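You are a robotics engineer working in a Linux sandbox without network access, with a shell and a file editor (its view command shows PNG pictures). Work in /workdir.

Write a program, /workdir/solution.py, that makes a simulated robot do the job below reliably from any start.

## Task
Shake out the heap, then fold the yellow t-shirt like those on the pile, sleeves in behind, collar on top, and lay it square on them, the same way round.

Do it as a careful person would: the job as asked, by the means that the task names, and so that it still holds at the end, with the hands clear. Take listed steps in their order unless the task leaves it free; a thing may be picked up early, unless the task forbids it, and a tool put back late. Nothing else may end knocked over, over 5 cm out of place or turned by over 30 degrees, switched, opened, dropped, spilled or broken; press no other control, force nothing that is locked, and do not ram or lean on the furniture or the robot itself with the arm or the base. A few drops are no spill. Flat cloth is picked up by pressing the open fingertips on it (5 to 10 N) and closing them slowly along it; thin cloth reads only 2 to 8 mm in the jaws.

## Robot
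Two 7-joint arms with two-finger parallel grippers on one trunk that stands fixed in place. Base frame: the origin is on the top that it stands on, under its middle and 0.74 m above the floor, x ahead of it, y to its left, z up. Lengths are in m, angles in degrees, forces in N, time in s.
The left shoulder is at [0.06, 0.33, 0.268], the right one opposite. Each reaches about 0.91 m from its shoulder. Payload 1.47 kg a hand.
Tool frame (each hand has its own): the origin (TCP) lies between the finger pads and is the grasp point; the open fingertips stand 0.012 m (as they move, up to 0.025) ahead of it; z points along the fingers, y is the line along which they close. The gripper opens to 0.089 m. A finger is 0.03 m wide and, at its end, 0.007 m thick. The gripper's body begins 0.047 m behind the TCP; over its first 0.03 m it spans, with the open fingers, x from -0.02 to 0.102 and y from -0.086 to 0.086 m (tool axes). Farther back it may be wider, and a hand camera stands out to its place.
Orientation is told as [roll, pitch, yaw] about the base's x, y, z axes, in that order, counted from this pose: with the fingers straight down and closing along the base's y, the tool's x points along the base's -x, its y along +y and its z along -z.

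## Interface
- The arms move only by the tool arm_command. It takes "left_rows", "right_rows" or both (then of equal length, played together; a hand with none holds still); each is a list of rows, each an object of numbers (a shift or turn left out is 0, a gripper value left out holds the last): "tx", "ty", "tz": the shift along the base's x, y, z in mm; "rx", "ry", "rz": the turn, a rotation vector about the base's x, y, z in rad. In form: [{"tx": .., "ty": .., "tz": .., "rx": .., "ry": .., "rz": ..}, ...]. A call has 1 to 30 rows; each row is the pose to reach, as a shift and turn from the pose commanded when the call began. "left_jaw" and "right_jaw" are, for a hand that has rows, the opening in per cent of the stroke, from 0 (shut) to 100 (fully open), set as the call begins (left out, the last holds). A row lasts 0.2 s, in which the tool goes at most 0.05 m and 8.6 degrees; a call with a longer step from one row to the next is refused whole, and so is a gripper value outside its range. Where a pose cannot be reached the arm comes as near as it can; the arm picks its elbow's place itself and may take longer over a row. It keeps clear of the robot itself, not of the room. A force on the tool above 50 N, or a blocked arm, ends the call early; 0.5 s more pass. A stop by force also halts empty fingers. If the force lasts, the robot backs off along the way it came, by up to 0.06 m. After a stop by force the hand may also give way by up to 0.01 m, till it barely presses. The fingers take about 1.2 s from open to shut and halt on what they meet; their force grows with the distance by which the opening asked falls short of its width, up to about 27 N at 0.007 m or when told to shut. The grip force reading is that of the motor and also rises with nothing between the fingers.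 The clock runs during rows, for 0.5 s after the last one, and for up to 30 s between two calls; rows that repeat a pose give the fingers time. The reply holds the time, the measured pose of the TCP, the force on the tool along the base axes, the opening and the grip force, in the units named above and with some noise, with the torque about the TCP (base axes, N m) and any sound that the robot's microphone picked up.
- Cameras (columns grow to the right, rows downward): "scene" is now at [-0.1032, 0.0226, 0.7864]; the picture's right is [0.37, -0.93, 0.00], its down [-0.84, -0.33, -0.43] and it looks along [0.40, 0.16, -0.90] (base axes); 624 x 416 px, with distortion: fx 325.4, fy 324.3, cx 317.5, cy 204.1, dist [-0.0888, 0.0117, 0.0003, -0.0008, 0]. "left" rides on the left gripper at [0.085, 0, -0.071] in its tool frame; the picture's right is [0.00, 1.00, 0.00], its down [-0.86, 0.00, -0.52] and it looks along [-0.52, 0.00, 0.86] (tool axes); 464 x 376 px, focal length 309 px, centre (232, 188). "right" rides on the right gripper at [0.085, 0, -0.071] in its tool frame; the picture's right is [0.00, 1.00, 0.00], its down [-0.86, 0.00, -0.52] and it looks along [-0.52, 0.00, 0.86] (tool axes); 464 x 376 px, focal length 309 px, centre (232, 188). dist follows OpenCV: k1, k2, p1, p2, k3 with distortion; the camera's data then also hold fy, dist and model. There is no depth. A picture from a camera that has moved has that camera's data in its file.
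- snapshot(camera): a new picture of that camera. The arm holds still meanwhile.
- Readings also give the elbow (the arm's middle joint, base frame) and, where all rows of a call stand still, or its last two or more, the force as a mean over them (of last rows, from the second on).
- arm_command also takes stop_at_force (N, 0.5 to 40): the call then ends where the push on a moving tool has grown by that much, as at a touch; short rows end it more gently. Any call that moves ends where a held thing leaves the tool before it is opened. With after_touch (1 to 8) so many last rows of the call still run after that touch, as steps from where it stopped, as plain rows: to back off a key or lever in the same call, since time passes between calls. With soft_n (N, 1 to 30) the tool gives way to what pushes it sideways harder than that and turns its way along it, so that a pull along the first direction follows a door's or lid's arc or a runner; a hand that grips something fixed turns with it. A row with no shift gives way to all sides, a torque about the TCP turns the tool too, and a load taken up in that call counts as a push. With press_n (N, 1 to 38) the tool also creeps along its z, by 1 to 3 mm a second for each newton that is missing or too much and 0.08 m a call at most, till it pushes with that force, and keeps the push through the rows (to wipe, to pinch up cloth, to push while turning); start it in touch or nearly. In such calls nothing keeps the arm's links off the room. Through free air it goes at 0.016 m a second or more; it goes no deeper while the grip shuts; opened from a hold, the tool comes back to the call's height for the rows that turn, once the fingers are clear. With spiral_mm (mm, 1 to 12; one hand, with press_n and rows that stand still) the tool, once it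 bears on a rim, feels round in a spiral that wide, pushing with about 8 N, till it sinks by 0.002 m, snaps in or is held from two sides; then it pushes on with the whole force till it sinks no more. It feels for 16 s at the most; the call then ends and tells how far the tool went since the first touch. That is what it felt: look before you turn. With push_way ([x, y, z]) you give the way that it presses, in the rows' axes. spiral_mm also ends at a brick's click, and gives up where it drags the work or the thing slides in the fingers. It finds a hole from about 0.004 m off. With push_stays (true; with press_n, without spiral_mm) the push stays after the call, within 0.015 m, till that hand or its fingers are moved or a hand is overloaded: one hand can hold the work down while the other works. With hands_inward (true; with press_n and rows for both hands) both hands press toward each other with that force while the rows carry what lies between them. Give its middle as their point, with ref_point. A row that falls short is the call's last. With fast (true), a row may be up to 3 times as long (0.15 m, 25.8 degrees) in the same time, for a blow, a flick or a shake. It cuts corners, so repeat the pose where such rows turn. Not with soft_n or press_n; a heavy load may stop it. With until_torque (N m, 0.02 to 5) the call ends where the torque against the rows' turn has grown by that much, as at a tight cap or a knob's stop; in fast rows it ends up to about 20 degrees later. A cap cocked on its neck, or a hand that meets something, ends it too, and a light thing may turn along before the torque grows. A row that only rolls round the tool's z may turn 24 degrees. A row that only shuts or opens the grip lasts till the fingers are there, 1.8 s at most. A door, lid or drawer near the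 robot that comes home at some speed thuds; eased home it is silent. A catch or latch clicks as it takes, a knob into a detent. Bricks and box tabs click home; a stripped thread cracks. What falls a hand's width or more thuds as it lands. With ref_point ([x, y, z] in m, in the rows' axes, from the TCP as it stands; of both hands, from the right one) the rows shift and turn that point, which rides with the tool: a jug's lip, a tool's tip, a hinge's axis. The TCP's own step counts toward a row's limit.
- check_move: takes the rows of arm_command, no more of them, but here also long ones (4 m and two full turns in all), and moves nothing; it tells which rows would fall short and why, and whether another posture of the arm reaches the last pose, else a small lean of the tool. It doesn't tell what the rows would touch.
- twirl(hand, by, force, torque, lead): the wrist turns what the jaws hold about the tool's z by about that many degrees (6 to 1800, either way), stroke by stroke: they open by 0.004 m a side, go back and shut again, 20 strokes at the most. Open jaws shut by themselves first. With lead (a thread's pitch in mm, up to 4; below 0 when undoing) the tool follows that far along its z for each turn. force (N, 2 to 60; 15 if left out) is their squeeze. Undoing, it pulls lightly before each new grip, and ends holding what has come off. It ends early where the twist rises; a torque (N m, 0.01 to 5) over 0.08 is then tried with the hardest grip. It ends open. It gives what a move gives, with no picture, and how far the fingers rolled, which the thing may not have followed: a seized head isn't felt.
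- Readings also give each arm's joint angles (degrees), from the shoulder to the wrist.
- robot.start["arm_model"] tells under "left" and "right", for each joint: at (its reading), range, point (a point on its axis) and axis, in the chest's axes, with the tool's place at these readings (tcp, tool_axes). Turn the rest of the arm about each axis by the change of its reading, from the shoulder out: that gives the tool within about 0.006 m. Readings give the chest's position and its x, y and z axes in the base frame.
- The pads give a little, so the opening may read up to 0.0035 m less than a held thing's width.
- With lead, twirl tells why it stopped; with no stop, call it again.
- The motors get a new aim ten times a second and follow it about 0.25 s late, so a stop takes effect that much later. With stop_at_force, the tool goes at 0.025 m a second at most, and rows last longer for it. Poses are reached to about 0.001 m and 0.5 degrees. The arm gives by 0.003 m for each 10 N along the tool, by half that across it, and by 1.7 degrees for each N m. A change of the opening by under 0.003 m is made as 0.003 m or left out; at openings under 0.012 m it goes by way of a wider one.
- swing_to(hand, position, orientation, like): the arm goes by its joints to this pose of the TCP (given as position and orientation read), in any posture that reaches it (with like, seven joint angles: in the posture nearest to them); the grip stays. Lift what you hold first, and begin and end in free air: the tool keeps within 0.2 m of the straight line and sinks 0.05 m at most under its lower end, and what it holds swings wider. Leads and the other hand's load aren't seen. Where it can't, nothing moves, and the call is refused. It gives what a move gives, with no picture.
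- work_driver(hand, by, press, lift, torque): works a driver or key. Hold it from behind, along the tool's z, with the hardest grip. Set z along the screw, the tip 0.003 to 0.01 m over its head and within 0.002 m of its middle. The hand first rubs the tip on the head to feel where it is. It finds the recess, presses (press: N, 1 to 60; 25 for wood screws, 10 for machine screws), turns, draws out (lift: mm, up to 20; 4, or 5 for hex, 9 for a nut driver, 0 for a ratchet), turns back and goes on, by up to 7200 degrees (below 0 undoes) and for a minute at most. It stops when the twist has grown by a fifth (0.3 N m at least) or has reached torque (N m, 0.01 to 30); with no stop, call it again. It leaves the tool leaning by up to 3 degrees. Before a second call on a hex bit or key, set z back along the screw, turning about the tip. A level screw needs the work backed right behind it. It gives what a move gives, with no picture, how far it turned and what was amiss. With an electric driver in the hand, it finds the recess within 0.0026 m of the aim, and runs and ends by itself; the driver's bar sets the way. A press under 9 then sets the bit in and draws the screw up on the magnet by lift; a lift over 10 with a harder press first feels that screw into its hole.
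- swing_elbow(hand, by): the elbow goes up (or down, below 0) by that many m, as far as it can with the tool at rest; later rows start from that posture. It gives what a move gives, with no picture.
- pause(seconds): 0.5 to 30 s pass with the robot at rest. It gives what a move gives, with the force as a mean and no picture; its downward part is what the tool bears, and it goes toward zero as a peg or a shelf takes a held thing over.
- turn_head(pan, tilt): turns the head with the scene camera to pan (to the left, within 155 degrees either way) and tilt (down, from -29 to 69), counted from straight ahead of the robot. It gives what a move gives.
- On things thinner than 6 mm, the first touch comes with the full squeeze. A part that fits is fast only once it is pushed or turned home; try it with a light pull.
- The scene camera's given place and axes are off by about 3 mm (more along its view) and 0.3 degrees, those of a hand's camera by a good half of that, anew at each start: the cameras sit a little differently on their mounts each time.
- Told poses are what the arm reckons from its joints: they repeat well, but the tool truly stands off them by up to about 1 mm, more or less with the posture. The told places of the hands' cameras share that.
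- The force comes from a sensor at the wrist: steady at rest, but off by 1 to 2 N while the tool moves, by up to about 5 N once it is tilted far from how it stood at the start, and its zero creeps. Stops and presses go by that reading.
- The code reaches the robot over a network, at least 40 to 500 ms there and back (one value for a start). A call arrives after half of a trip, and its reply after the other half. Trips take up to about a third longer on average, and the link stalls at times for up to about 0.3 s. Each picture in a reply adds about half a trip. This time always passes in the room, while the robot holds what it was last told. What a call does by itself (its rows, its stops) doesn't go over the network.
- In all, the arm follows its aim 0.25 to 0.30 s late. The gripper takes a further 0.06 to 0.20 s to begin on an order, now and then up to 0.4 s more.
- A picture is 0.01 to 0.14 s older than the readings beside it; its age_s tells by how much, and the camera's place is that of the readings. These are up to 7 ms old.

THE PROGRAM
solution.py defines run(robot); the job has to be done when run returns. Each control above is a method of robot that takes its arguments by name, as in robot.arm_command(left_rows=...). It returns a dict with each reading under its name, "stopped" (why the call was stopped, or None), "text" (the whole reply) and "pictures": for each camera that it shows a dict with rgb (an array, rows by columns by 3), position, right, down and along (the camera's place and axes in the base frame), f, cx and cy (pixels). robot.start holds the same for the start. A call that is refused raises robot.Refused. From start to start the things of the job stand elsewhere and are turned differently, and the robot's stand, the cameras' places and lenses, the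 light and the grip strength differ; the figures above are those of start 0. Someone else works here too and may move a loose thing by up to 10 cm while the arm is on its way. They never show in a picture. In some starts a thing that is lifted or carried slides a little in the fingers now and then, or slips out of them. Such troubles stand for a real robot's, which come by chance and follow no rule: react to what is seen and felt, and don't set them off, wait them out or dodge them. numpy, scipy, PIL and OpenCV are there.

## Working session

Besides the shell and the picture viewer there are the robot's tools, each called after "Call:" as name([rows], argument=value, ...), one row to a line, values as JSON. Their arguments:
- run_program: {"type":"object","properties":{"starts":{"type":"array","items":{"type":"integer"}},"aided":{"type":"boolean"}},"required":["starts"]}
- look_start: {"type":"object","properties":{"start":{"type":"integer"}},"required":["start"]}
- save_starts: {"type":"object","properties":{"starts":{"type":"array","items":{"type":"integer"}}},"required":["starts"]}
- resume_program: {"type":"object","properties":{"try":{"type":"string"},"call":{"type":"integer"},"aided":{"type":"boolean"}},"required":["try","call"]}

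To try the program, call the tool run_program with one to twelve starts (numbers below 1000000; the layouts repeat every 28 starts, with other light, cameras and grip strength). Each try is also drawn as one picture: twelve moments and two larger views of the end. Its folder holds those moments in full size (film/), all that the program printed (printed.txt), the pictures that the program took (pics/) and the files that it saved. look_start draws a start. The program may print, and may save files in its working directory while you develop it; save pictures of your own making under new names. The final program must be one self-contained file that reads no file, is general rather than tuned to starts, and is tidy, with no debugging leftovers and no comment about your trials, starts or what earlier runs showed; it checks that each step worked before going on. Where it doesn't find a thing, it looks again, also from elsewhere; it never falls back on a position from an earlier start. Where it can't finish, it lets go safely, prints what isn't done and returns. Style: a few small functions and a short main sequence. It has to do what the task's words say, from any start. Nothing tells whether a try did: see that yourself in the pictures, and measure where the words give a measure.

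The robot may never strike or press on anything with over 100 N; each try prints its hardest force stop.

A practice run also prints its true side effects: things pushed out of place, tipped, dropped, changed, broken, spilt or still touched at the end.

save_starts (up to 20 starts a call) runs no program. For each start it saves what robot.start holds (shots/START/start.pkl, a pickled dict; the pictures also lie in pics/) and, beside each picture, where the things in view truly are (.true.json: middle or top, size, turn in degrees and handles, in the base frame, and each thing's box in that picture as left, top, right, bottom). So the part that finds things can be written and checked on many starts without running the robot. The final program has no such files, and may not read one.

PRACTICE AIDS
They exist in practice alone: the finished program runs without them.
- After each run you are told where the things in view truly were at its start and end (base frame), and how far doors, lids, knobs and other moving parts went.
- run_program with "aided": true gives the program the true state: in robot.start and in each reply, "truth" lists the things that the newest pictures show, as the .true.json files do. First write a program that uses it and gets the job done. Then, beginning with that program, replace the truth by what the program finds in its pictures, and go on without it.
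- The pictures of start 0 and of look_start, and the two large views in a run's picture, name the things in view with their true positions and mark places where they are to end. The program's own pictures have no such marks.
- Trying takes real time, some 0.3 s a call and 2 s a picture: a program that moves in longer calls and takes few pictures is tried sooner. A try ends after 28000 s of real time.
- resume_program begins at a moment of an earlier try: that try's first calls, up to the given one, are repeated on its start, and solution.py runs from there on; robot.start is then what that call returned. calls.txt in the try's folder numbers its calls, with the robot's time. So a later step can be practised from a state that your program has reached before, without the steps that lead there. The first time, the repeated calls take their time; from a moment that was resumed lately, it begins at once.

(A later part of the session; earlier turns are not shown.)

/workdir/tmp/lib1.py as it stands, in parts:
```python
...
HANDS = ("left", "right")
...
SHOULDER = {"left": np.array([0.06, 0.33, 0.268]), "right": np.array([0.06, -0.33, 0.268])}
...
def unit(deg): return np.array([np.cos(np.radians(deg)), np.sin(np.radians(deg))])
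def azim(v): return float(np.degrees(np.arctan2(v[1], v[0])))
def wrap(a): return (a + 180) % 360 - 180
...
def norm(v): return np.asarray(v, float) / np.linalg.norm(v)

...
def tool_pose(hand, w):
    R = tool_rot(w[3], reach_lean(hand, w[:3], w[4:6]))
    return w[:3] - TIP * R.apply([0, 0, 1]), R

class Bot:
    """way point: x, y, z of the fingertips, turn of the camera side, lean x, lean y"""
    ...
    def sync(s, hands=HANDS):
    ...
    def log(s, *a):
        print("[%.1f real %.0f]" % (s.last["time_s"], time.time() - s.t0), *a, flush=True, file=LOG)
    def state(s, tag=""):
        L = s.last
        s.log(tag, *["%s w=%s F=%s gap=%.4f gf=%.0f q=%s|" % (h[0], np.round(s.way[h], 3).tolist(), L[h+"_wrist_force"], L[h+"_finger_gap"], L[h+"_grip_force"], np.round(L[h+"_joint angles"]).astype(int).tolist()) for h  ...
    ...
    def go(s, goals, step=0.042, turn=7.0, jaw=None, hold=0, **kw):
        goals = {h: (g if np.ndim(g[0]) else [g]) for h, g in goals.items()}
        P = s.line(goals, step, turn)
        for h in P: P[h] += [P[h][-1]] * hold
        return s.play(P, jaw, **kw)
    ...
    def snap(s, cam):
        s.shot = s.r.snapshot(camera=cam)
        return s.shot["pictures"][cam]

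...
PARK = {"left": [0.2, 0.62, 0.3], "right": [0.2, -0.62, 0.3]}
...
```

```bash
cd /workdir; ls; ls tmp runs; cat tmp/lib1.py
```

```text
pics
runs
shots
solution.py
start0
tmp
runs:
003_start1
004_start20
005_start20
006_start20
006_start23
006_start27
006_start3
007_start20
007_start23
007_start27
007_start3
008_start20
008_start23
008_start27
008_start3
009_start20
009_start27
009_start37
009_start48
009_start55
009_start9

tmp:
a.png
counter
fake.py
fit_table.py
geo.py
layouts.json
lib0.py
lib1.py
m0.png
m18.png
m27.png
m9.png
o0.png
o16.png
import time, pickle, os, fcntl
import cv2
import numpy as np
from scipy.spatial.transform import Rotation as Rot

HANDS = ("left", "right")
LOG = open("log.txt", "w")
SHOULDER = {"left": np.array([0.06, 0.33, 0.268]), "right": np.array([0.06, -0.33, 0.268])}
TIP = 0.024
DOWN = Rot.from_matrix(np.diag([1.0, -1.0, -1.0]))

def unit(deg): return np.array([np.cos(np.radians(deg)), np.sin(np.radians(deg))])
def azim(v): return float(np.degrees(np.arctan2(v[1], v[0])))
def wrap(a): return (a + 180) % 360 - 180
def perp(v): return np.array([-v[1], v[0]])
def norm(v): return np.asarray(v, float) / np.linalg.norm(v)

def tool_rot(turn, lean):
    return Rot.from_rotvec([lean[1], -lean[0], 0], degrees=True) * Rot.from_euler("z", turn, degrees=True) * DOWN

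def wrist_span(hand, tip, lean):
    a = np.radians(np.hypot(*lean))
    z = np.array([*(np.asarray(lean) * np.sinc(a / np.pi) * np.pi / 180), -np.cos(a)])
    v = tip - (TIP + 0.247) * z - SHOULDER[hand]
    along = v @ z
    return np.hypot(along, np.sqrt(max(v @ v - along ** 2, 0)) - 0.076)

def reach_lean(hand, tip, lean, span=0.61):
    out = norm((tip - SHOULDER[hand])[:2]); lean = np.asarray(lean, float)
    if wrist_span(hand, tip, lean) <= span: return lean
    for t in np.arange(0.01, 1.001, 0.01):
        l = lean + (out * 80 - lean) * t
        if wrist_span(hand, tip, l) <= span: break
    return l

def tool_pose(hand, w):
    R = tool_rot(w[3], reach_lean(hand, w[:3], w[4:6]))
    return w[:3] - TIP * R.apply([0, 0, 1]), R

class Bot:
    """way point: x, y, z of the fingertips, turn of the camera side, lean x, lean y"""
    def __init__(s, robot):
        s.r = robot; s.last = robot.start; s.pose = {}; s.way = {}; s.t0 = time.time(); s.sync()
    def sync(s, hands=HANDS):
        for h in hands:
            R = Rot.from_euler("xyz", s.last[h + "_orientation"], degrees=True) * Rot.from_matrix(np.diag([-1.0, 1, -1]))
            p = np.array(s.last[h + "_position"], float); s.pose[h] = (p, R)
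            z = R.apply([0, 0, 1]); a = np.degrees(np.arccos(np.clip(-z[2], -1, 1)))
            lean = z[:2] / max(np.hypot(*z[:2]), 1e-9) * a
            turn = azim((Rot.from_rotvec([lean[1], -lean[0], 0], degrees=True).inv() * R).apply([1, 0, 0]))
            ref = s.way[h][3] if h in s.way else azim(p - SHOULDER[h]) - s.last[h + "_joint angles"][6]
            s.way[h] = np.array([*(p + TIP * z), ref + wrap(turn - ref), *lean])
    def log(s, *a):
        print("[%.1f real %.0f]" % (s.last["time_s"], time.time() - s.t0), *a, flush=True, file=LOG)
    def state(s, tag=""):
        L = s.last
        s.log(tag, *["%s w=%s F=%s gap=%.4f gf=%.0f q=%s|" % (h[0], np.round(s.way[h], 3).tolist(), L[h+"_wrist_force"], L[h+"_finger_gap"], L[h+"_grip_force"], np.round(L[h+"_joint angles"]).astype(int).tolist()) for h in HANDS])
    def rows(s, h, poses):
        p0, R0 = s.pose[h]
        return [dict(zip(("tx", "ty", "tz", "rx", "ry", "rz"), map(float, [*(p - p0) * 1000, *(R * R0.inv()).as_rotvec()]))) for p, R in poses]
    def play(s, ways, jaw=None, **kw):
        n = len(next(iter(ways.values())))
        for i in range(0, n, 30):
            P = {h: [tool_pose(h, w) for w in W[i:i + 30]] for h, W in ways.items()}
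            a = {h + "_rows": s.rows(h, P[h]) for h in ways}
            if jaw is not None: a.update({h + "_jaw": jaw for h in ways})
            s.last = s.r.arm_command(**a, **kw)
            extra = [l for l in s.last["text"].splitlines() if not l.startswith(("time_s", "left_", "right_", "chest", "head", "left joints", "right joints", "truth"))]
            if extra: s.log("   TEXT", extra)
            for h in ways: s.pose[h] = P[h][-1]; s.way[h] = np.array(ways[h][i:i + 30][-1])
            off = max(np.linalg.norm(s.last[h + "_position"] - s.pose[h][0]) for h in ways)
            if s.last["stopped"] or "press_n" in kw or off > 0.012 or "out of reach" in s.last["text"]:
                s.sync(ways)
                if "press_n" not in kw: return False
        return True
    def line(s, goals, step, turn):
        cur = {h: s.way[h] for h in goals}; out = {h: [] for h in goals}
        for k in range(len(next(iter(goals.values())))):
            nx = {h: np.array([*g[k], *cur[h][len(g[k]):]], float) for h, g in goals.items()}
            t = np.linspace(0, 1, 41); cost = np.zeros(40)
            for h in goals:
                P = [tool_pose(h, cur[h] + (nx[h] - cur[h]) * x) for x in t]
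                if k == 0: P[0] = s.pose[h]
                cost = np.maximum(cost, [max(np.linalg.norm(a[0] - b[0]) / step, np.degrees((a[1] * b[1].inv()).magnitude()) / turn) + 1e-6 for a, b in zip(P, P[1:])])
            c = np.r_[0, np.cumsum(cost)]; n = int(np.ceil(c[-1]))
            for x in np.interp(np.arange(1, n + 1) / n * c[-1], c, t):
                for h in goals: out[h].append(cur[h] + (nx[h] - cur[h]) * x)
            cur = nx
        return out
    def go(s, goals, step=0.042, turn=7.0, jaw=None, hold=0, **kw):
        goals = {h: (g if np.ndim(g[0]) else [g]) for h, g in goals.items()}
        P = s.line(goals, step, turn)
        for h in P: P[h] += [P[h][-1]] * hold
        return s.play(P, jaw, **kw)
    def still(s, hands, n, **kw):
        return s.play({h: [s.way[h]] * n for h in hands}, **kw)
    def snap(s, cam):
        s.shot = s.r.snapshot(camera=cam)
        return s.shot["pictures"][cam]

def truth(rep, name="yellow t-shirt"):
    for t in rep.get("truth") or []:
        if t["name"] == name: return t

def show(b, tag=""):
    t = truth(b.shot)
    if t: b.log(tag, {k: t[k] for k in ("centre", "top_z", "own_corners", "neck", "lies_open")})
    return t

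def variant():
    with open("/workdir/tmp/counter", "r+") as f:
        fcntl.flock(f, fcntl.LOCK_EX); n = int(f.read() or 0); f.seek(0); f.write(str(n + 1)); f.truncate()
    return n

def pinch(b, spots, opening=45, force=6, z0=0.0):
    """spots: hand -> (xy, turn)"""
    b.go({h: [[*p[:2], 0.10 + z0, t, 0, 0], [*p[:2], 0.012 + z0, t, 0, 0]] for h, (p, t) in spots.items()}, jaw=opening)
    b.still(spots, 6, press_n=force)
    b.state("pressed")
    b.still(spots, 4, jaw=0, press_n=force)
    b.state("shut")

def pair(b):
    L, R = b.way["left"][:3], b.way["right"][:3]
    return (L + R) / 2, azim(L - R), np.linalg.norm((L - R)[:2])

def carry(b, path, width=None, leans=None, **kw):
    """path: (x, y, z, line azimuth)"""
    m, l0, w = pair(b); w = width or w
    G = {h: [] for h in HANDS}; prev = np.array([*m, l0])
    for i, p in enumerate(path):
        p = np.array(p, float); n = max(1, int(abs(p[3] - prev[3]) / 15))
        for t in np.arange(1, n + 1) / n:
            q = prev + (p - prev) * t
            for h, sg in zip(HANDS, (1, -1)):
                G[h].append([*(q[:2] + sg * unit(q[3]) * w / 2), q[2], b.way[h][3] + q[3] - l0, *(leans[i] if leans else (0, 0))])
        prev = p
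    return b.go(G, **kw)

def stretch(b, upto, force=2.0, ease=0.008):
    m, l, w = pair(b)
    carry(b, [[*m, l]], upto, step=0.01, stop_at_force=force)
    m, l, w = pair(b); b.state("stretched %.3f" % w)
    carry(b, [[*m, l]], w - ease)

def shake(b, amp=0.06):
    m, l, w = pair(b); d = np.array([*unit(l - 90) * amp / 2, 0, 0, 0, 0])
    b.play({h: [b.way[h] + d * k for k in (1, 1, -1, -1, 1, 1, -1, -1, 0, 0)] for h in HANDS}, fast=True)

def let_go(b, hands=HANDS, up=0.1):
    b.still(hands, 1, jaw=40)
    b.go({h: b.way[h][:3] + [0, 0, up] for h in hands})

PARK = {"left": [0.2, 0.62, 0.3], "right": [0.2, -0.62, 0.3]}
def look(b, tag=""):
    b.go({h: [*PARK[h], b.way[h][3], 0, 0] for h in HANDS}); b.snap("scene")
    return show(b, tag)

def close_look(b, h, xy, height=0.42):
    phi = azim(np.asarray(xy) - SHOULDER[h][:2])
    R = tool_rot(phi, unit(phi) * 31)
    tip = np.array([*xy, height]) - R.apply([0.085, 0, -0.071 - TIP])
    b.go({h: [*tip, phi, *unit(phi) * 31]}, jaw=100)
    return b.snap(h)
```

```bash
cd /workdir; cat tmp/geo.py; cat tmp/fake.py; python3 -c "
import pickle
s=pickle.load(open('shots/20/start.pkl','rb'))
print(s.keys())
import json
print(json.dumps(s['arm_model'],indent=0).replace('\n',' ')[:5000])
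"; tail -n +$(wc -l < tmp/lib1.py) solution.py
```

```text
import cv2,numpy as np,pickle,json
def proj(cam,P):
    P=np.asarray(P,float)-np.asarray(cam['position'])
    x=P@np.asarray(cam['right']);y=P@np.asarray(cam['down']);z=P@np.asarray(cam['along'])
    z=np.where(z<1e-3,1e-3,z)
    x=x/z;y=y/z
    if 'dist' in cam:
        k1,k2,p1,p2,k3=cam['dist'];r=np.minimum(x*x+y*y,3)
        s=1+k1*r+k2*r*r+k3*r**3
        x,y=x*s+2*p1*x*y+p2*(r+2*x*x),y*s+p1*(r+2*y*y)+2*p2*x*y
    return np.stack([cam['cx']+cam['f']*x,cam['cy']+cam.get('fy',cam['f'])*y],-1)
def ortho(cam,x0=-0.3,x1=0.8,y0=-0.7,y1=0.7,res=0.002,z=0,rgb=None):
    xs=np.arange(x1,x0,-res);ys=np.arange(y1,y0,-res)
    X,Y=np.meshgrid(xs,ys,indexing='ij')
    uv=proj(cam,np.stack([X,Y,X*0+z],-1)).astype(np.float32)
    return cv2.remap(cam['rgb'] if rgb is None else rgb,uv[...,0],uv[...,1],cv2.INTER_CUBIC)
def loadcam(p):
    c=json.load(open(p.replace('.png','.json')));c['rgb']=cv2.imread(p)[...,::-1].copy();return c
import pickle, json, sys, runpy, numpy as np, os
from scipy.spatial.transform import Rotation as Rot
class Fake:
    class Refused(Exception): pass
    def __init__(s,i):
        s.start=pickle.load(open(f'/workdir/shots/{i}/start.pkl','rb')); s.start['truth']=json.load(open(f'/workdir/shots/{i}/pics/000_scene.true.json'))['things']; s.cur=dict(s.start); s.cur['text']=''
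    def arm_command(s,**k):
        c=dict(s.cur)
        for h in('left','right'):
            rows=k.get(h+'_rows')
            if not rows: continue
            assert len(rows)<=30
            A=np.array([[r.get(n,0) for n in('tx','ty','tz','rx','ry','rz')] for r in [{}]+rows]); f=3 if k.get('fast') else 1
            assert np.linalg.norm(np.diff(A[:,:3],axis=0),axis=1).max()<=50*f
            R=Rot.from_rotvec(A[:,3:]); assert np.degrees((R[1:]*R[:-1].inv()).magnitude()).max()<=8.6*f, np.degrees((R[1:]*R[:-1].inv()).magnitude())
            c[h+'_position']=list(np.array(c[h+'_position'])+A[-1,:3]/1000)
            c[h+'_orientation']=list((R[-1]*Rot.from_euler('xyz',c[h+'_orientation'],degrees=True)).as_euler('xyz',degrees=True)); n=len(rows)
        c['time_s']+=0.2*n+0.7; s.cur=c; return c
    def snapshot(s,camera): return dict(pictures=s.start['pictures'],truth=s.start['truth'])
    def turn_head(s,**k): return s.cur
os.chdir('/tmp'); runpy.run_path('/workdir/solution.py')['run'](Fake(int(sys.argv[1])))
dict_keys(['stopped', 'text', 'time_s', 'left_position', 'left_orientation', 'left_wrist_force', 'left_ft_torque', 'left_finger_gap', 'left_grip_force', 'left_joint angles', 'left_elbow', 'right_position', 'right_orientation', 'right_wrist_force', 'right_ft_torque', 'right_finger_gap', 'right_grip_force', 'right_joint angles', 'right_elbow', 'chest position', 'chest axes', 'head pan, tilt', 'pictures', 'arm_model'])
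{ "left": { "at": [ 48.08, -15.1, -9.7, 118.6, -2.61, 76.33, -140.69 ], "range": [ [ -175.0, 175.0 ], [ -116.0, 118.0 ], [ -175.0, 175.0 ], [ -3.0, 181.0 ], [ -175.0, 175.0 ], [ -95.0, 178.0 ], [ -175.0, 175.0 ] ], "point": [ [ 0.06, 0.33, 0.0 ], [ 0.06, 0.33, 0.0 ], [ 0.009, 0.3868, 0.2829 ], [ 0.049, 0.3555, 0.2964 ], [ 0.3228, 0.1358, 0.2905 ], [ 0.3228, 0.1358, 0.2905 ], [ 0.3816, 0.0877, 0.1935 ] ], "axis": [ [ 0.0, 0.0, -1.0 ], [ 0.7441, 0.668, 0.0 ], [ 0.1741, -0.1939, -0.9655 ], [ 0.6248, 0.7796, -0.0439 ], [ -0.7516, 0.6157, 0.2367 ], [ 0.6337, 0.7735, 0.0003 ], [ 0.0002, -0.0005, 1.0 ] ], "slides": [ false, false, false, false, false, false, false ], "tcp": [ 0.3815, 0.0877, 0.0437 ], "tool_axes": [ [ -1.0, 0.0003, 0.0002 ], [ 0.0003, 1.0, 0.0005 ], [ -0.0002, 0.0005, -1.0 ] ] }, "right": { "at": [ 79.62, -32.11, -49.52, 128.52, -24.79, 75.12, -138.3 ], "range": [ [ -175.0, 175.0 ], [ -116.0, 118.0 ], [ -175.0, 175.0 ], [ -3.0, 181.0 ], [ -175.0, 175.0 ], [ -95.0, 178.0 ], [ -175.0, 175.0 ] ], "point": [ [ 0.06, -0.33, 0.0 ], [ 0.06, -0.33, 0.0 ], [ 0.0319, -0.4832, 0.2482 ], [ 0.0764, -0.462, 0.2663 ], [ 0.359, -0.2545, 0.2461 ], [ 0.359, -0.2545, 0.2461 ], [ 0.4158, -0.2041, 0.1491 ] ], "axis": [ [ 0.0, 0.0, 1.0 ], [ -0.9836, 0.1802, 0.0 ], [ -0.0958, -0.5228, 0.8471 ], [ -0.5224, 0.7508, 0.4043 ], [ 0.7226, 0.6415, -0.2576 ], [ -0.6641, 0.7476, -0.0009 ], [ 0.0, -0.0012, -1.0 ] ], "slides": [ false, false, false, false, false, false, false ], "tcp": [ 0.4158, -0.2043, -0.0007 ], "tool_axes": [ [ -1.0, 0.0015, 0.0 ], [ 0.0015, 1.0, -0.0012 ], [ 0.0, -0.0012, -1.0 ] ] } }
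    return b.snap(h)

def run(robot):
    b = Bot(robot); var = variant(); b.log("variant", var, os.getcwd())
    y = truth(robot.start); red = truth(robot.start, "folded red t-shirt")
    oc = np.array(y["own_corners"])[:, :2]
    sl, sr = oc[2], oc[3]
    u = norm(sl - sr); n = -perp(u)
    b.go({"left": [0.45, 0.25, 0.25, 0, 0, 0], "right": [0.45, -0.3, 0.25, 0, 0, 0]})
    pinch(b, {"right": (sr + 0.03 * n - 0.002 * u, azim(n)), "left": (sl + 0.005 * u - 0.012 * n, azim(n))})
    y0 = -0.12
    m, l, w = pair(b)
    carry(b, [[*m[:2], 0.2, l], [0.35, y0, 0.40, 90]], 0.3)
    stretch(b, 0.6); shake(b)
    carry(b, [[0.22, y0, 0.32, 90], [0.52, y0, 0.025, 90], [0.56, y0, 0.012, 90]], step=0.03)
    b.state("laid"); let_go(b)
    b.last = robot.turn_head(pan=0, tilt=60)
    t = look(b, "chest fold")
    oc = np.array(t["own_corners"])[:, :2]; hr, hl = oc[0], oc[1]; u = norm(hl - hr); n = -perp(u)
    pinch(b, {"right": (hr + 0.018 * u + 0.018 * n, azim(-u)), "left": (hl - 0.018 * u + 0.018 * n, azim(u))})
    m, l, w = pair(b)
    carry(b, [[*(m[:2] + n * 0.1), 0.25, l], [0.36, y0, 0.47, 90]])
    stretch(b, w + 0.04); shake(b)
    b.snap("scene"); show(b, "hem hold")
    carry(b, [[0.2, y0, 0.44, 90], [0.60, y0, 0.03, 90], [0.64, y0, 0.012, 90]], step=0.03)
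    b.state("laid"); let_go(b)
    t = look(b, "flat")
    close_look(b, "right", t["centre"][:2], 0.5)
    oc = np.array(t["own_corners"])[:, :2]; neck = np.array(t["neck"][:2]); n = norm((oc[0] + oc[1]) / 2 - neck); u = perp(n)
    pinch(b, {"right": (neck - 0.125 * u + 0.032 * n, azim(-u)), "left": (neck + 0.125 * u + 0.032 * n, azim(u))})
    m, l, w = pair(b)
    carry(b, [[*(m[:2] + n * 0.1), 0.25, l], [0.38, y0, 0.45, 90]])
    stretch(b, w + 0.04, 1.5); shake(b)
    b.snap("scene"); t = show(b, "shoulder hold")
    hang = pair(b)[0][2] - np.mean([c[2] for c in t["own_corners"][:2]]); b.log("hang", hang)
    thc = red["yaw"] + 90; pile = np.array(red["centre"][:2])
    on_pile = var % 3 == 2
    thp, c, z0 = (thc, pile, 0.05) if on_pile else (180 if var % 2 else 205, np.array([0.42, -0.08]), 0.0)
    a = unit(thp); l = thp - 90; P = c + a * 0.10; half = 0.2
    carry(b, [[*(P + a * 0.03), z0 + hang + 0.03, l]])
    carry(b, [[*(P - a * half), z0 + hang - half, l], [*(P - a * 0.045), z0 + 0.03, l], [*(P - a * 0.035), z0 + 0.012, l]], step=0.025)
    b.state("half laid"); let_go(b)
    t = look(b, "half")
    close_look(b, "left" if on_pile else "right", t["centre"][:2], 0.42)
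    oc = np.array(t["own_corners"])[:, :2]; neck = np.array(t["neck"][:2]); u = perp(a)
    # u points to the right side of the robot here
    hem = (oc[0] + oc[1]) / 2
    top = min(neck @ a - 0.005, hem @ a)
    mid = (neck @ u + hem @ u) / 2
    side = 0.085 if on_pile else 0.095
    pc = a * (top - 0.022) + u * (mid + side); pf = a * (hem @ a - 0.185) + u * (mid + side)
    rt = thp if var % 2 else thp - 180
    force, opening = [(6, 45), (10, 60), (8, 45)][var % 3]
    b.go({"left": [*PARK["left"], thp - 180, 0, 0], "right": [0.4, -0.4, 0.3, rt, 0, 0]})
    pinch(b, {"right": (pc, rt), "left": (pf, thp - 180)}, opening, force, z0)
    m, l, w = pair(b)
    carry(b, [[*(m[:2] - u * 0.06), 0.2, l], [*(m[:2] - u * 0.08), 0.45, l]], step=0.03)
    b.state("A hold"); b.snap("scene"); t = show(b, "A hold")
    a = unit(thc); u = perp(a); l = thc - 180; z0 = 0.05
    wid = 0.19; hang = 0.345 - opening * 0.00089 / 2
    C = pile + a * (0.115 - 0.04 - w / 2)
    B = C - u * wid / 2; main = wid - opening * 0.00089 / 2
    carry(b, [[*(B + u * (hang - main + 0.03)), z0 + hang + 0.03, l]])
    b.state("over pile")
    carry(b, [[*B, z0 + main, l], [*(B + u * (main - 0.02)), z0 + 0.025, l], [*(B + u * main), z0 + 0.015, l]], leans=[(0, 0), -u * 40, -u * 50], step=0.02)
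    b.state("on pile")
    b.still(HANDS, 1, jaw=20)
    b.go({h: b.way[h][:3] + [*u * 0.05, 0.04] for h in HANDS}, step=0.02)
    b.go({h: b.way[h][:3] + [0, 0, 0.1] for h in HANDS})
    look(b, "end")
    close_look(b, "left", pile, 0.38)
```

```bash
cd /workdir; python3 - <<'EOF'
import re
s=open('tmp/lib1.py').read()
s=s.replace('''ref = s.way[h][3] if h in s.way else azim(p - SHOULDER[h]) - s.last[h + "_joint angles"][6]''','''ref = azim(p - SHOULDER[h]) + SIDE[h] * s.last[h + "_joint angles"][6]''')
s=s.replace('TIP = 0.024\n','TIP = 0.024\nSIDE = {"left": 1, "right": -1}\nclass Short(Exception): pass\n')
s=s.replace('''                s.sync(ways)
                if "press_n" not in kw: return False
''','''                s.sync(ways)
                if "press_n" not in kw and not ("stop_at_force" in kw and s.last["stopped"]):
                    s.state("SHORT %.3f" % off); raise Short()
                if "press_n" not in kw: return False
''')
s=s.replace('''    def still(s, hands, n, **kw):''','''    def swing(s, h, w):
        w = np.array(w, float); p, R = tool_pose(h, w); phi = azim(p - SHOULDER[h])
        like = [-SIDE[h] * phi, 0, 0, 100, 0, 80, SIDE[h] * wrap(w[3] - phi)]
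        rpy = (R * Rot.from_matrix(np.diag([-1.0, 1, -1]))).as_euler("xyz", degrees=True)
        t = s.last["time_s"]
        s.last = s.r.swing_to(hand=h, position=p.tolist(), orientation=rpy.tolist(), like=[float(v) for v in like])
        extra = [l for l in s.last["text"].splitlines() if not l.startswith(("time_s", "left_", "right_", "chest", "head", "left joints", "right joints", "truth"))]
        s.sync([h]); s.log("   swing", h, np.round(w, 3).tolist(), "took %.1f" % (s.last["time_s"] - t), s.last[h + "_joint angles"], extra)
        if np.linalg.norm(s.last[h + "_position"] - p) > 0.01: raise Short()
        s.pose[h] = (p, R); w[3] = s.way[h][3] + wrap(w[3] - s.way[h][3]); s.way[h] = w
    def still(s, hands, n, **kw):''')
s=s.replace('''    b.go({h: [[*p[:2], 0.10 + z0, t, 0, 0], [*p[:2], 0.012 + z0, t, 0, 0]] for h, (p, t) in spots.items()}, jaw=opening)
''','''    for h, (p, t) in spots.items(): b.swing(h, [*p[:2], 0.16, t, 0, 0])
    b.go({h: [*p[:2], 0.012 + z0] for h, (p, t) in spots.items()}, jaw=opening)
''')
s=s.replace('''    b.go({h: [*PARK[h], b.way[h][3], 0, 0] for h in HANDS}); b.snap("scene")
''','''    park(b); b.snap("scene")
''')
s=s.replace('''def look(b, tag=""):''','''def park(b, hands=HANDS):
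    for h in hands:
        if np.linalg.norm(b.way[h][:3] - PARK[h]) > 0.02: b.swing(h, [*PARK[h], SIDE[h] * 60, 0, 0])
def look(b, tag=""):''')
s=s.replace('''    b.go({h: [*tip, phi, *unit(phi) * 31]}, jaw=100)
    return b.snap(h)''','''    b.swing(h, [*tip, phi, *unit(phi) * 31])
    p = b.snap(h); park(b, [h])
    return p''')
s=s.replace('up=0.1)','up=0.15)')
open('tmp/lib2.py','w').write(s)
old=open('solution.py').read()
run=old[old.index('def run(robot):'):]
run=run.replace('''    b.go({"left": [0.45, 0.25, 0.25, 0, 0, 0], "right": [0.45, -0.3, 0.25, 0, 0, 0]})
''','''    park(b)
''')
run=run.replace('''    b.go({"left": [*PARK["left"], thp - 180, 0, 0], "right": [0.4, -0.4, 0.3, rt, 0, 0]})
''','')
run=run.replace('def run(robot):\n    b = Bot(robot); var','def main(robot, b):\n    var')
run+='''
def run(robot):
    b = Bot(robot)
    try: main(robot, b)
    except (Short, robot.Refused) as e:
        import traceback; b.log(traceback.format_exc()); print("aborted", repr(e))
'''
open('tmp/exp.py','w').write(run)
open('solution.py','w').write(s+'\n'+run)
f=open('tmp/fake.py').read()
f=f.replace("    def snapshot(","""    def swing_to(s,hand,position,orientation,like):
        c=dict(s.cur); c[hand+'_position']=position; c[hand+'_orientation']=orientation; c[hand+'_joint angles']=like; s.cur=c; return c
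    def snapshot(""")
f=f.replace("n=len(rows)","n=len(rows); q=list(c[h+'_joint angles']); sg=1 if h=='left' else -1; p=c[h+'_position']; ph=np.degrees(np.arctan2(p[1]-0.33*sg,p[0]-0.06)); q[6]=sg*((c[h+'_orientation'][2]+180-ph+180)%360-180); c[h+'_joint angles']=q")
open('tmp/fake.py','w').write(f)
EOF
echo 0 > tmp/counter; python3 tmp/fake.py 20; cat /tmp/log.txt | cut -c1-220 | tail -50; echo 0 > tmp/counter
```

```text
[0.0 real 0] variant 0 /tmp
[0.0 real 0]    swing left [0.2, 0.62, 0.3, 60.0, 0.0, 0.0] took 0.0 [-64.23067237566127, 0.0, 0.0, 100.0, 0.0, 80.0, -4.230672375661271] []
[0.0 real 0]    swing right [0.2, -0.62, 0.3, -60.0, 0.0, 0.0] took 0.0 [-64.23067237566127, 0.0, 0.0, 100.0, 0.0, 80.0, -4.230672375661271] []
[0.0 real 0]    swing right [0.548, -0.179, 0.16, 5.648, 0.0, 0.0] took 0.0 [17.187706734980974, 0.0, 0.0, 100.0, 0.0, 80.0, 11.539459361245719] []
[0.0 real 0]    swing left [0.488, 0.006, 0.16, 5.648, 0.0, 0.0] took 0.0 [37.17150310118872, 0.0, 0.0, 100.0, 0.0, 80.0, 42.81975047492398] []
[3.4 real 0] pressed l w=[0.488, 0.006, 0.012, 5.648, 0.0, 0.0] F=[0.0, 0.0, 0.0] gap=0.0888 gf=0 q=[37, 0, 0, 100, 0, 80, 43]| r w=[0.548, -0.179, 0.012, 5.648, 0.0, 0.0] F=[0.0, 0.0, 0.0] gap=0.0888 gf=0 q=[17, 0, 0, 1
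[4.9 real 0] shut l w=[0.488, 0.006, 0.012, 5.648, 0.0, 0.0] F=[0.0, 0.0, 0.0] gap=0.0888 gf=0 q=[37, 0, 0, 100, 0, 80, 43]| r w=[0.548, -0.179, 0.012, 5.648, 0.0, 0.0] F=[0.0, 0.0, 0.0] gap=0.0888 gf=0 q=[17, 0, 0, 100,
[12.1 real 0] stretched 0.600 l w=[0.35, 0.18, 0.4, -12.472, 0.0, 0.0] F=[0.0, 0.0, 0.0] gap=0.0888 gf=0 q=[37, 0, 0, 100, 0, 80, 15]| r w=[0.35, -0.42, 0.4, -12.472, 0.0, 0.0] F=[0.0, 0.0, 0.0] gap=0.0888 gf=0 q=[17, 0,
[21.0 real 0] laid l w=[0.56, 0.176, 0.012, -12.472, 0.0, 0.0] F=[0.0, 0.0, 0.0] gap=0.0888 gf=0 q=[37, 0, 0, 100, 0, 80, 5]| r w=[0.56, -0.416, 0.012, -12.472, 0.0, 0.0] F=[0.0, 0.0, 0.0] gap=0.0888 gf=0 q=[17, 0, 0, 10
[23.4 real 0]    swing left [0.2, 0.62, 0.3, 60.0, 0.0, 0.0] took 0.0 [-64.23067237566127, 0.0, 0.0, 100.0, 0.0, 80.0, -4.230672375661271] []
[23.4 real 0]    swing right [0.2, -0.62, 0.3, -60.0, 0.0, 0.0] took 0.0 [-64.23067237566127, 0.0, 0.0, 100.0, 0.0, 80.0, -4.230672375661271] []
[23.4 real 0] chest fold {'centre': [0.484, -0.093, 0.028], 'top_z': 0.073, 'own_corners': [[0.545, -0.119, 0.002], [0.527, -0.029, 0.002], [0.5, 0.002, 0.001], [0.518, -0.18, 0.001]], 'neck': [0.388, -0.061, 0.002], 'li
[23.4 real 0]    swing right [0.559, -0.098, 0.16, -78.69, 0.0, 0.0] took 0.0 [24.946881562718627, 0.0, 0.0, 100.0, 0.0, 80.0, 103.63694908869842] []
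[23.4 real 0]    swing left [0.548, -0.043, 0.16, 101.31, 0.0, 0.0] took 0.0 [37.390973882544614, 0.0, 0.0, 100.0, 0.0, 80.0, 138.70090635656481] []
[26.8 real 0] pressed l w=[0.548, -0.043, 0.012, 101.31, 0.0, 0.0] F=[0.0, 0.0, 0.0] gap=0.0888 gf=0 q=[37, 0, 0, 100, 0, 80, 139]| r w=[0.559, -0.098, 0.012, -78.69, 0.0, 0.0] F=[0.0, 0.0, 0.0] gap=0.0888 gf=0 q=[25, 0,
[28.3 real 0] shut l w=[0.548, -0.043, 0.012, 101.31, 0.0, 0.0] F=[0.0, 0.0, 0.0] gap=0.0888 gf=0 q=[37, 0, 0, 100, 0, 80, 139]| r w=[0.559, -0.098, 0.012, -78.69, 0.0, 0.0] F=[0.0, 0.0, 0.0] gap=0.0888 gf=0 q=[25, 0, 0,
[33.5 real 0] stretched 0.096 l w=[0.36, -0.072, 0.47, 90.0, 0.0, 0.0] F=[0.0, 0.0, 0.0] gap=0.0888 gf=0 q=[37, 0, 0, 100, 0, 80, 143]| r w=[0.36, -0.168, 0.47, -90.0, 0.0, 0.0] F=[0.0, 0.0, 0.0] gap=0.0888 gf=0 q=[25, 0
[37.1 real 0] hem hold {'centre': [0.484, -0.093, 0.028], 'top_z': 0.073, 'own_corners': [[0.545, -0.119, 0.002], [0.527, -0.029, 0.002], [0.5, 0.002, 0.001], [0.518, -0.18, 0.001]], 'neck': [0.388, -0.061, 0.002], 'lies
[43.4 real 0] laid l w=[0.64, -0.076, 0.012, 90.0, 0.0, 0.0] F=[0.0, 0.0, 0.0] gap=0.0888 gf=0 q=[37, 0, 0, 100, 0, 80, 125]| r w=[0.64, -0.164, 0.012, -90.0, 0.0, 0.0] F=[0.0, 0.0, 0.0] gap=0.0888 gf=0 q=[25, 0, 0, 100,
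[45.8 real 0]    swing left [0.2, 0.62, 0.3, 60.0, 0.0, 0.0] took 0.0 [-64.23067237566127, 0.0, 0.0, 100.0, 0.0, 80.0, -4.230672375661271] []
[45.8 real 0]    swing right [0.2, -0.62, 0.3, -60.0, 0.0, 0.0] took 0.0 [-64.23067237566127, 0.0, 0.0, 100.0, 0.0, 80.0, -4.230672375661271] []
[45.8 real 0] flat {'centre': [0.484, -0.093, 0.028], 'top_z': 0.073, 'own_corners': [[0.545, -0.119, 0.002], [0.527, -0.029, 0.002], [0.5, 0.002, 0.001], [0.518, -0.18, 0.001]], 'neck': [0.388, -0.061, 0.002], 'lies_ope
[45.8 real 0]    swing right [0.463, -0.105, 0.375, 29.204, 27.06, 15.125] took 0.0 [29.203543002489194, 0.0, 0.0, 100.0, 0.0, 80.0, -0.0] []
[45.8 real 0]    swing right [0.2, -0.62, 0.3, -60.0, 0.0, 0.0] took 0.0 [-64.23067237566127, 0.0, 0.0, 100.0, 0.0, 80.0, -4.230672375661271] []
[45.8 real 0]    swing right [0.409, -0.188, 0.16, -95.02, 0.0, 0.0] took 0.0 [22.09855070637746, 0.0, 0.0, 100.0, 0.0, 80.0, 117.11840434839701] []
[45.8 real 0]    swing left [0.431, 0.061, 0.16, 84.98, 0.0, 0.0] took 0.0 [35.98651663181564, 0.0, 0.0, 100.0, 0.0, 80.0, 120.96666298979608] []
[49.2 real 0] pressed l w=[0.431, 0.061, 0.012, 84.98, 0.0, 0.0] F=[0.0, 0.0, 0.0] gap=0.0888 gf=0 q=[36, 0, 0, 100, 0, 80, 121]| r w=[0.409, -0.188, 0.012, -95.02, 0.0, 0.0] F=[0.0, 0.0, 0.0] gap=0.0888 gf=0 q=[22, 0, 0
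[50.7 real 0] shut l w=[0.431, 0.061, 0.012, 84.98, 0.0, 0.0] F=[0.0, 0.0, 0.0] gap=0.0888 gf=0 q=[36, 0, 0, 100, 0, 80, 121]| r w=[0.409, -0.188, 0.012, -95.02, 0.0, 0.0] F=[0.0, 0.0, 0.0] gap=0.0888 gf=0 q=[22, 0, 0, 1
[55.5 real 0] stretched 0.290 l w=[0.38, 0.025, 0.45, 90.0, 0.0, 0.0] F=[0.0, 0.0, 0.0] gap=0.0888 gf=0 q=[36, 0, 0, 100, 0, 80, 134]| r w=[0.38, -0.265, 0.45, -90.0, 0.0, 0.0] F=[0.0, 0.0, 0.0] gap=0.0888 gf=0 q=[22, 0,
[59.1 real 0] shoulder hold {'centre': [0.484, -0.093, 0.028], 'top_z': 0.073, 'own_corners': [[0.545, -0.119, 0.002], [0.527, -0.029, 0.002], [0.5, 0.002, 0.001], [0.518, -0.18, 0.001]], 'neck': [0.388, -0.061, 0.002], 
[59.1 real 0] hang 0.448
[66.5 real 0] half laid l w=[0.302, 0.02, 0.012, 115.0, 0.0, 0.0] F=[0.0, 0.0, 0.0] gap=0.0888 gf=0 q=[36, 0, 0, 100, 0, 80, 167]| r w=[0.421, -0.235, 0.012, -65.0, 0.0, 0.0] F=[0.0, 0.0, 0.0] gap=0.0888 gf=0 q=[22, 0, 0
[68.9 real 0]    swing left [0.2, 0.62, 0.3, 60.0, 0.0, 0.0] took 0.0 [-64.23067237566127, 0.0, 0.0, 100.0, 0.0, 80.0, -4.230672375661271] []
[68.9 real 0]    swing right [0.2, -0.62, 0.3, -60.0, 0.0, 0.0] took 0.0 [-64.23067237566127, 0.0, 0.0, 100.0, 0.0, 80.0, -4.230672375661271] []
[68.9 real 0] half {'centre': [0.484, -0.093, 0.028], 'top_z': 0.073, 'own_corners': [[0.545, -0.119, 0.002], [0.527, -0.029, 0.002], [0.5, 0.002, 0.001], [0.518, -0.18, 0.001]], 'neck': [0.388, -0.061, 0.002], 'lies_ope
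[68.9 real 0]    swing right [0.463, -0.105, 0.295, 29.204, 27.06, 15.125] took 0.0 [29.203543002489194, 0.0, 0.0, 100.0, 0.0, 80.0, -0.0] []
[68.9 real 0]    swing right [0.2, -0.62, 0.3, -60.0, 0.0, 0.0] took 0.0 [-64.23067237566127, 0.0, 0.0, 100.0, 0.0, 80.0, -4.230672375661271] []
[68.9 real 0]    swing right [0.58, -0.117, 0.16, 25.0, 0.0, 0.0] took 0.0 [22.24882826653218, 0.0, 0.0, 100.0, 0.0, 80.0, -2.751171733467828] []
[68.9 real 0]    swing left [0.728, -0.048, 0.16, 25.0, 0.0, 0.0] took 0.0 [29.51521048740686, 0.0, 0.0, 100.0, 0.0, 80.0, 54.515210487406875] []
[72.3 real 0] pressed l w=[0.728, -0.048, 0.012, 25.0, 16.708, -9.459] F=[0.0, 0.0, 0.0] gap=0.0888 gf=0 q=[30, 0, 0, 100, 0, 80, 56]| r w=[0.58, -0.117, 0.012, 25.0, 0.0, 0.0] F=[0.0, 0.0, 0.0] gap=0.0888 gf=0 q=[22, 0,
[73.8 real 0] shut l w=[0.728, -0.048, 0.012, 25.0, 16.708, -9.459] F=[0.0, 0.0, 0.0] gap=0.0888 gf=0 q=[30, 0, 0, 100, 0, 80, 56]| r w=[0.58, -0.117, 0.012, 25.0, 0.0, 0.0] F=[0.0, 0.0, 0.0] gap=0.0888 gf=0 q=[22, 0, 0,
[77.7 real 0] A hold l w=[0.694, 0.024, 0.45, 25.0, 0.0, 0.0] F=[0.0, 0.0, 0.0] gap=0.0888 gf=0 q=[30, 0, 0, 100, 0, 80, 56]| r w=[0.547, -0.045, 0.45, 25.0, 0.0, 0.0] F=[0.0, 0.0, 0.0] gap=0.0888 gf=0 q=[22, 0, 0, 100, 
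[77.7 real 0] A hold {'centre': [0.484, -0.093, 0.028], 'top_z': 0.073, 'own_corners': [[0.545, -0.119, 0.002], [0.527, -0.029, 0.002], [0.5, 0.002, 0.001], [0.518, -0.18, 0.001]], 'neck': [0.388, -0.061, 0.002], 'lies_o
[80.2 real 0] over pile l w=[0.602, 0.159, 0.405, -6.0, 0.0, 0.0] F=[0.0, 0.0, 0.0] gap=0.0888 gf=0 q=[30, 0, 0, 100, 0, 80, 12]| r w=[0.44, 0.176, 0.405, -6.0, 0.0, 0.0] F=[0.0, 0.0, 0.0] gap=0.0888 gf=0 q=[22, 0, 0, 10
[86.5 real 0] on pile l w=[0.604, 0.174, 0.065, -6.0, 5.226, 49.726] F=[0.0, 0.0, 0.0] gap=0.0888 gf=0 q=[30, 0, 0, 100, 0, 80, 12]| r w=[0.442, 0.191, 0.065, -6.0, 5.226, 49.726] F=[0.0, 0.0, 0.0] gap=0.0888 gf=0 q=[22,
[90.2 real 0]    swing left [0.2, 0.62, 0.3, 60.0, 0.0, 0.0] took 0.0 [-64.23067237566127, 0.0, 0.0, 100.0, 0.0, 80.0, -4.230672375661271] []
[90.2 real 0]    swing right [0.2, -0.62, 0.3, -60.0, 0.0, 0.0] took 0.0 [-64.23067237566127, 0.0, 0.0, 100.0, 0.0, 80.0, -4.230672375661271] []
[90.2 real 0] end {'centre': [0.484, -0.093, 0.028], 'top_z': 0.073, 'own_corners': [[0.545, -0.119, 0.002], [0.527, -0.029, 0.002], [0.5, 0.002, 0.001], [0.518, -0.18, 0.001]], 'neck': [0.388, -0.061, 0.002], 'lies_open
[90.2 real 0]    swing left [0.5, 0.262, 0.255, -8.82, 30.633, -4.753] took 0.0 [8.820379552021063, 0.0, 0.0, 100.0, 0.0, 80.0, 0.0] []
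[90.2 real 0]    swing left [0.2, 0.62, 0.3, 60.0, 0.0, 0.0] took 0.0 [-64.23067237566127, 0.0, 0.0, 100.0, 0.0, 80.0, -4.230672375661271] []
```

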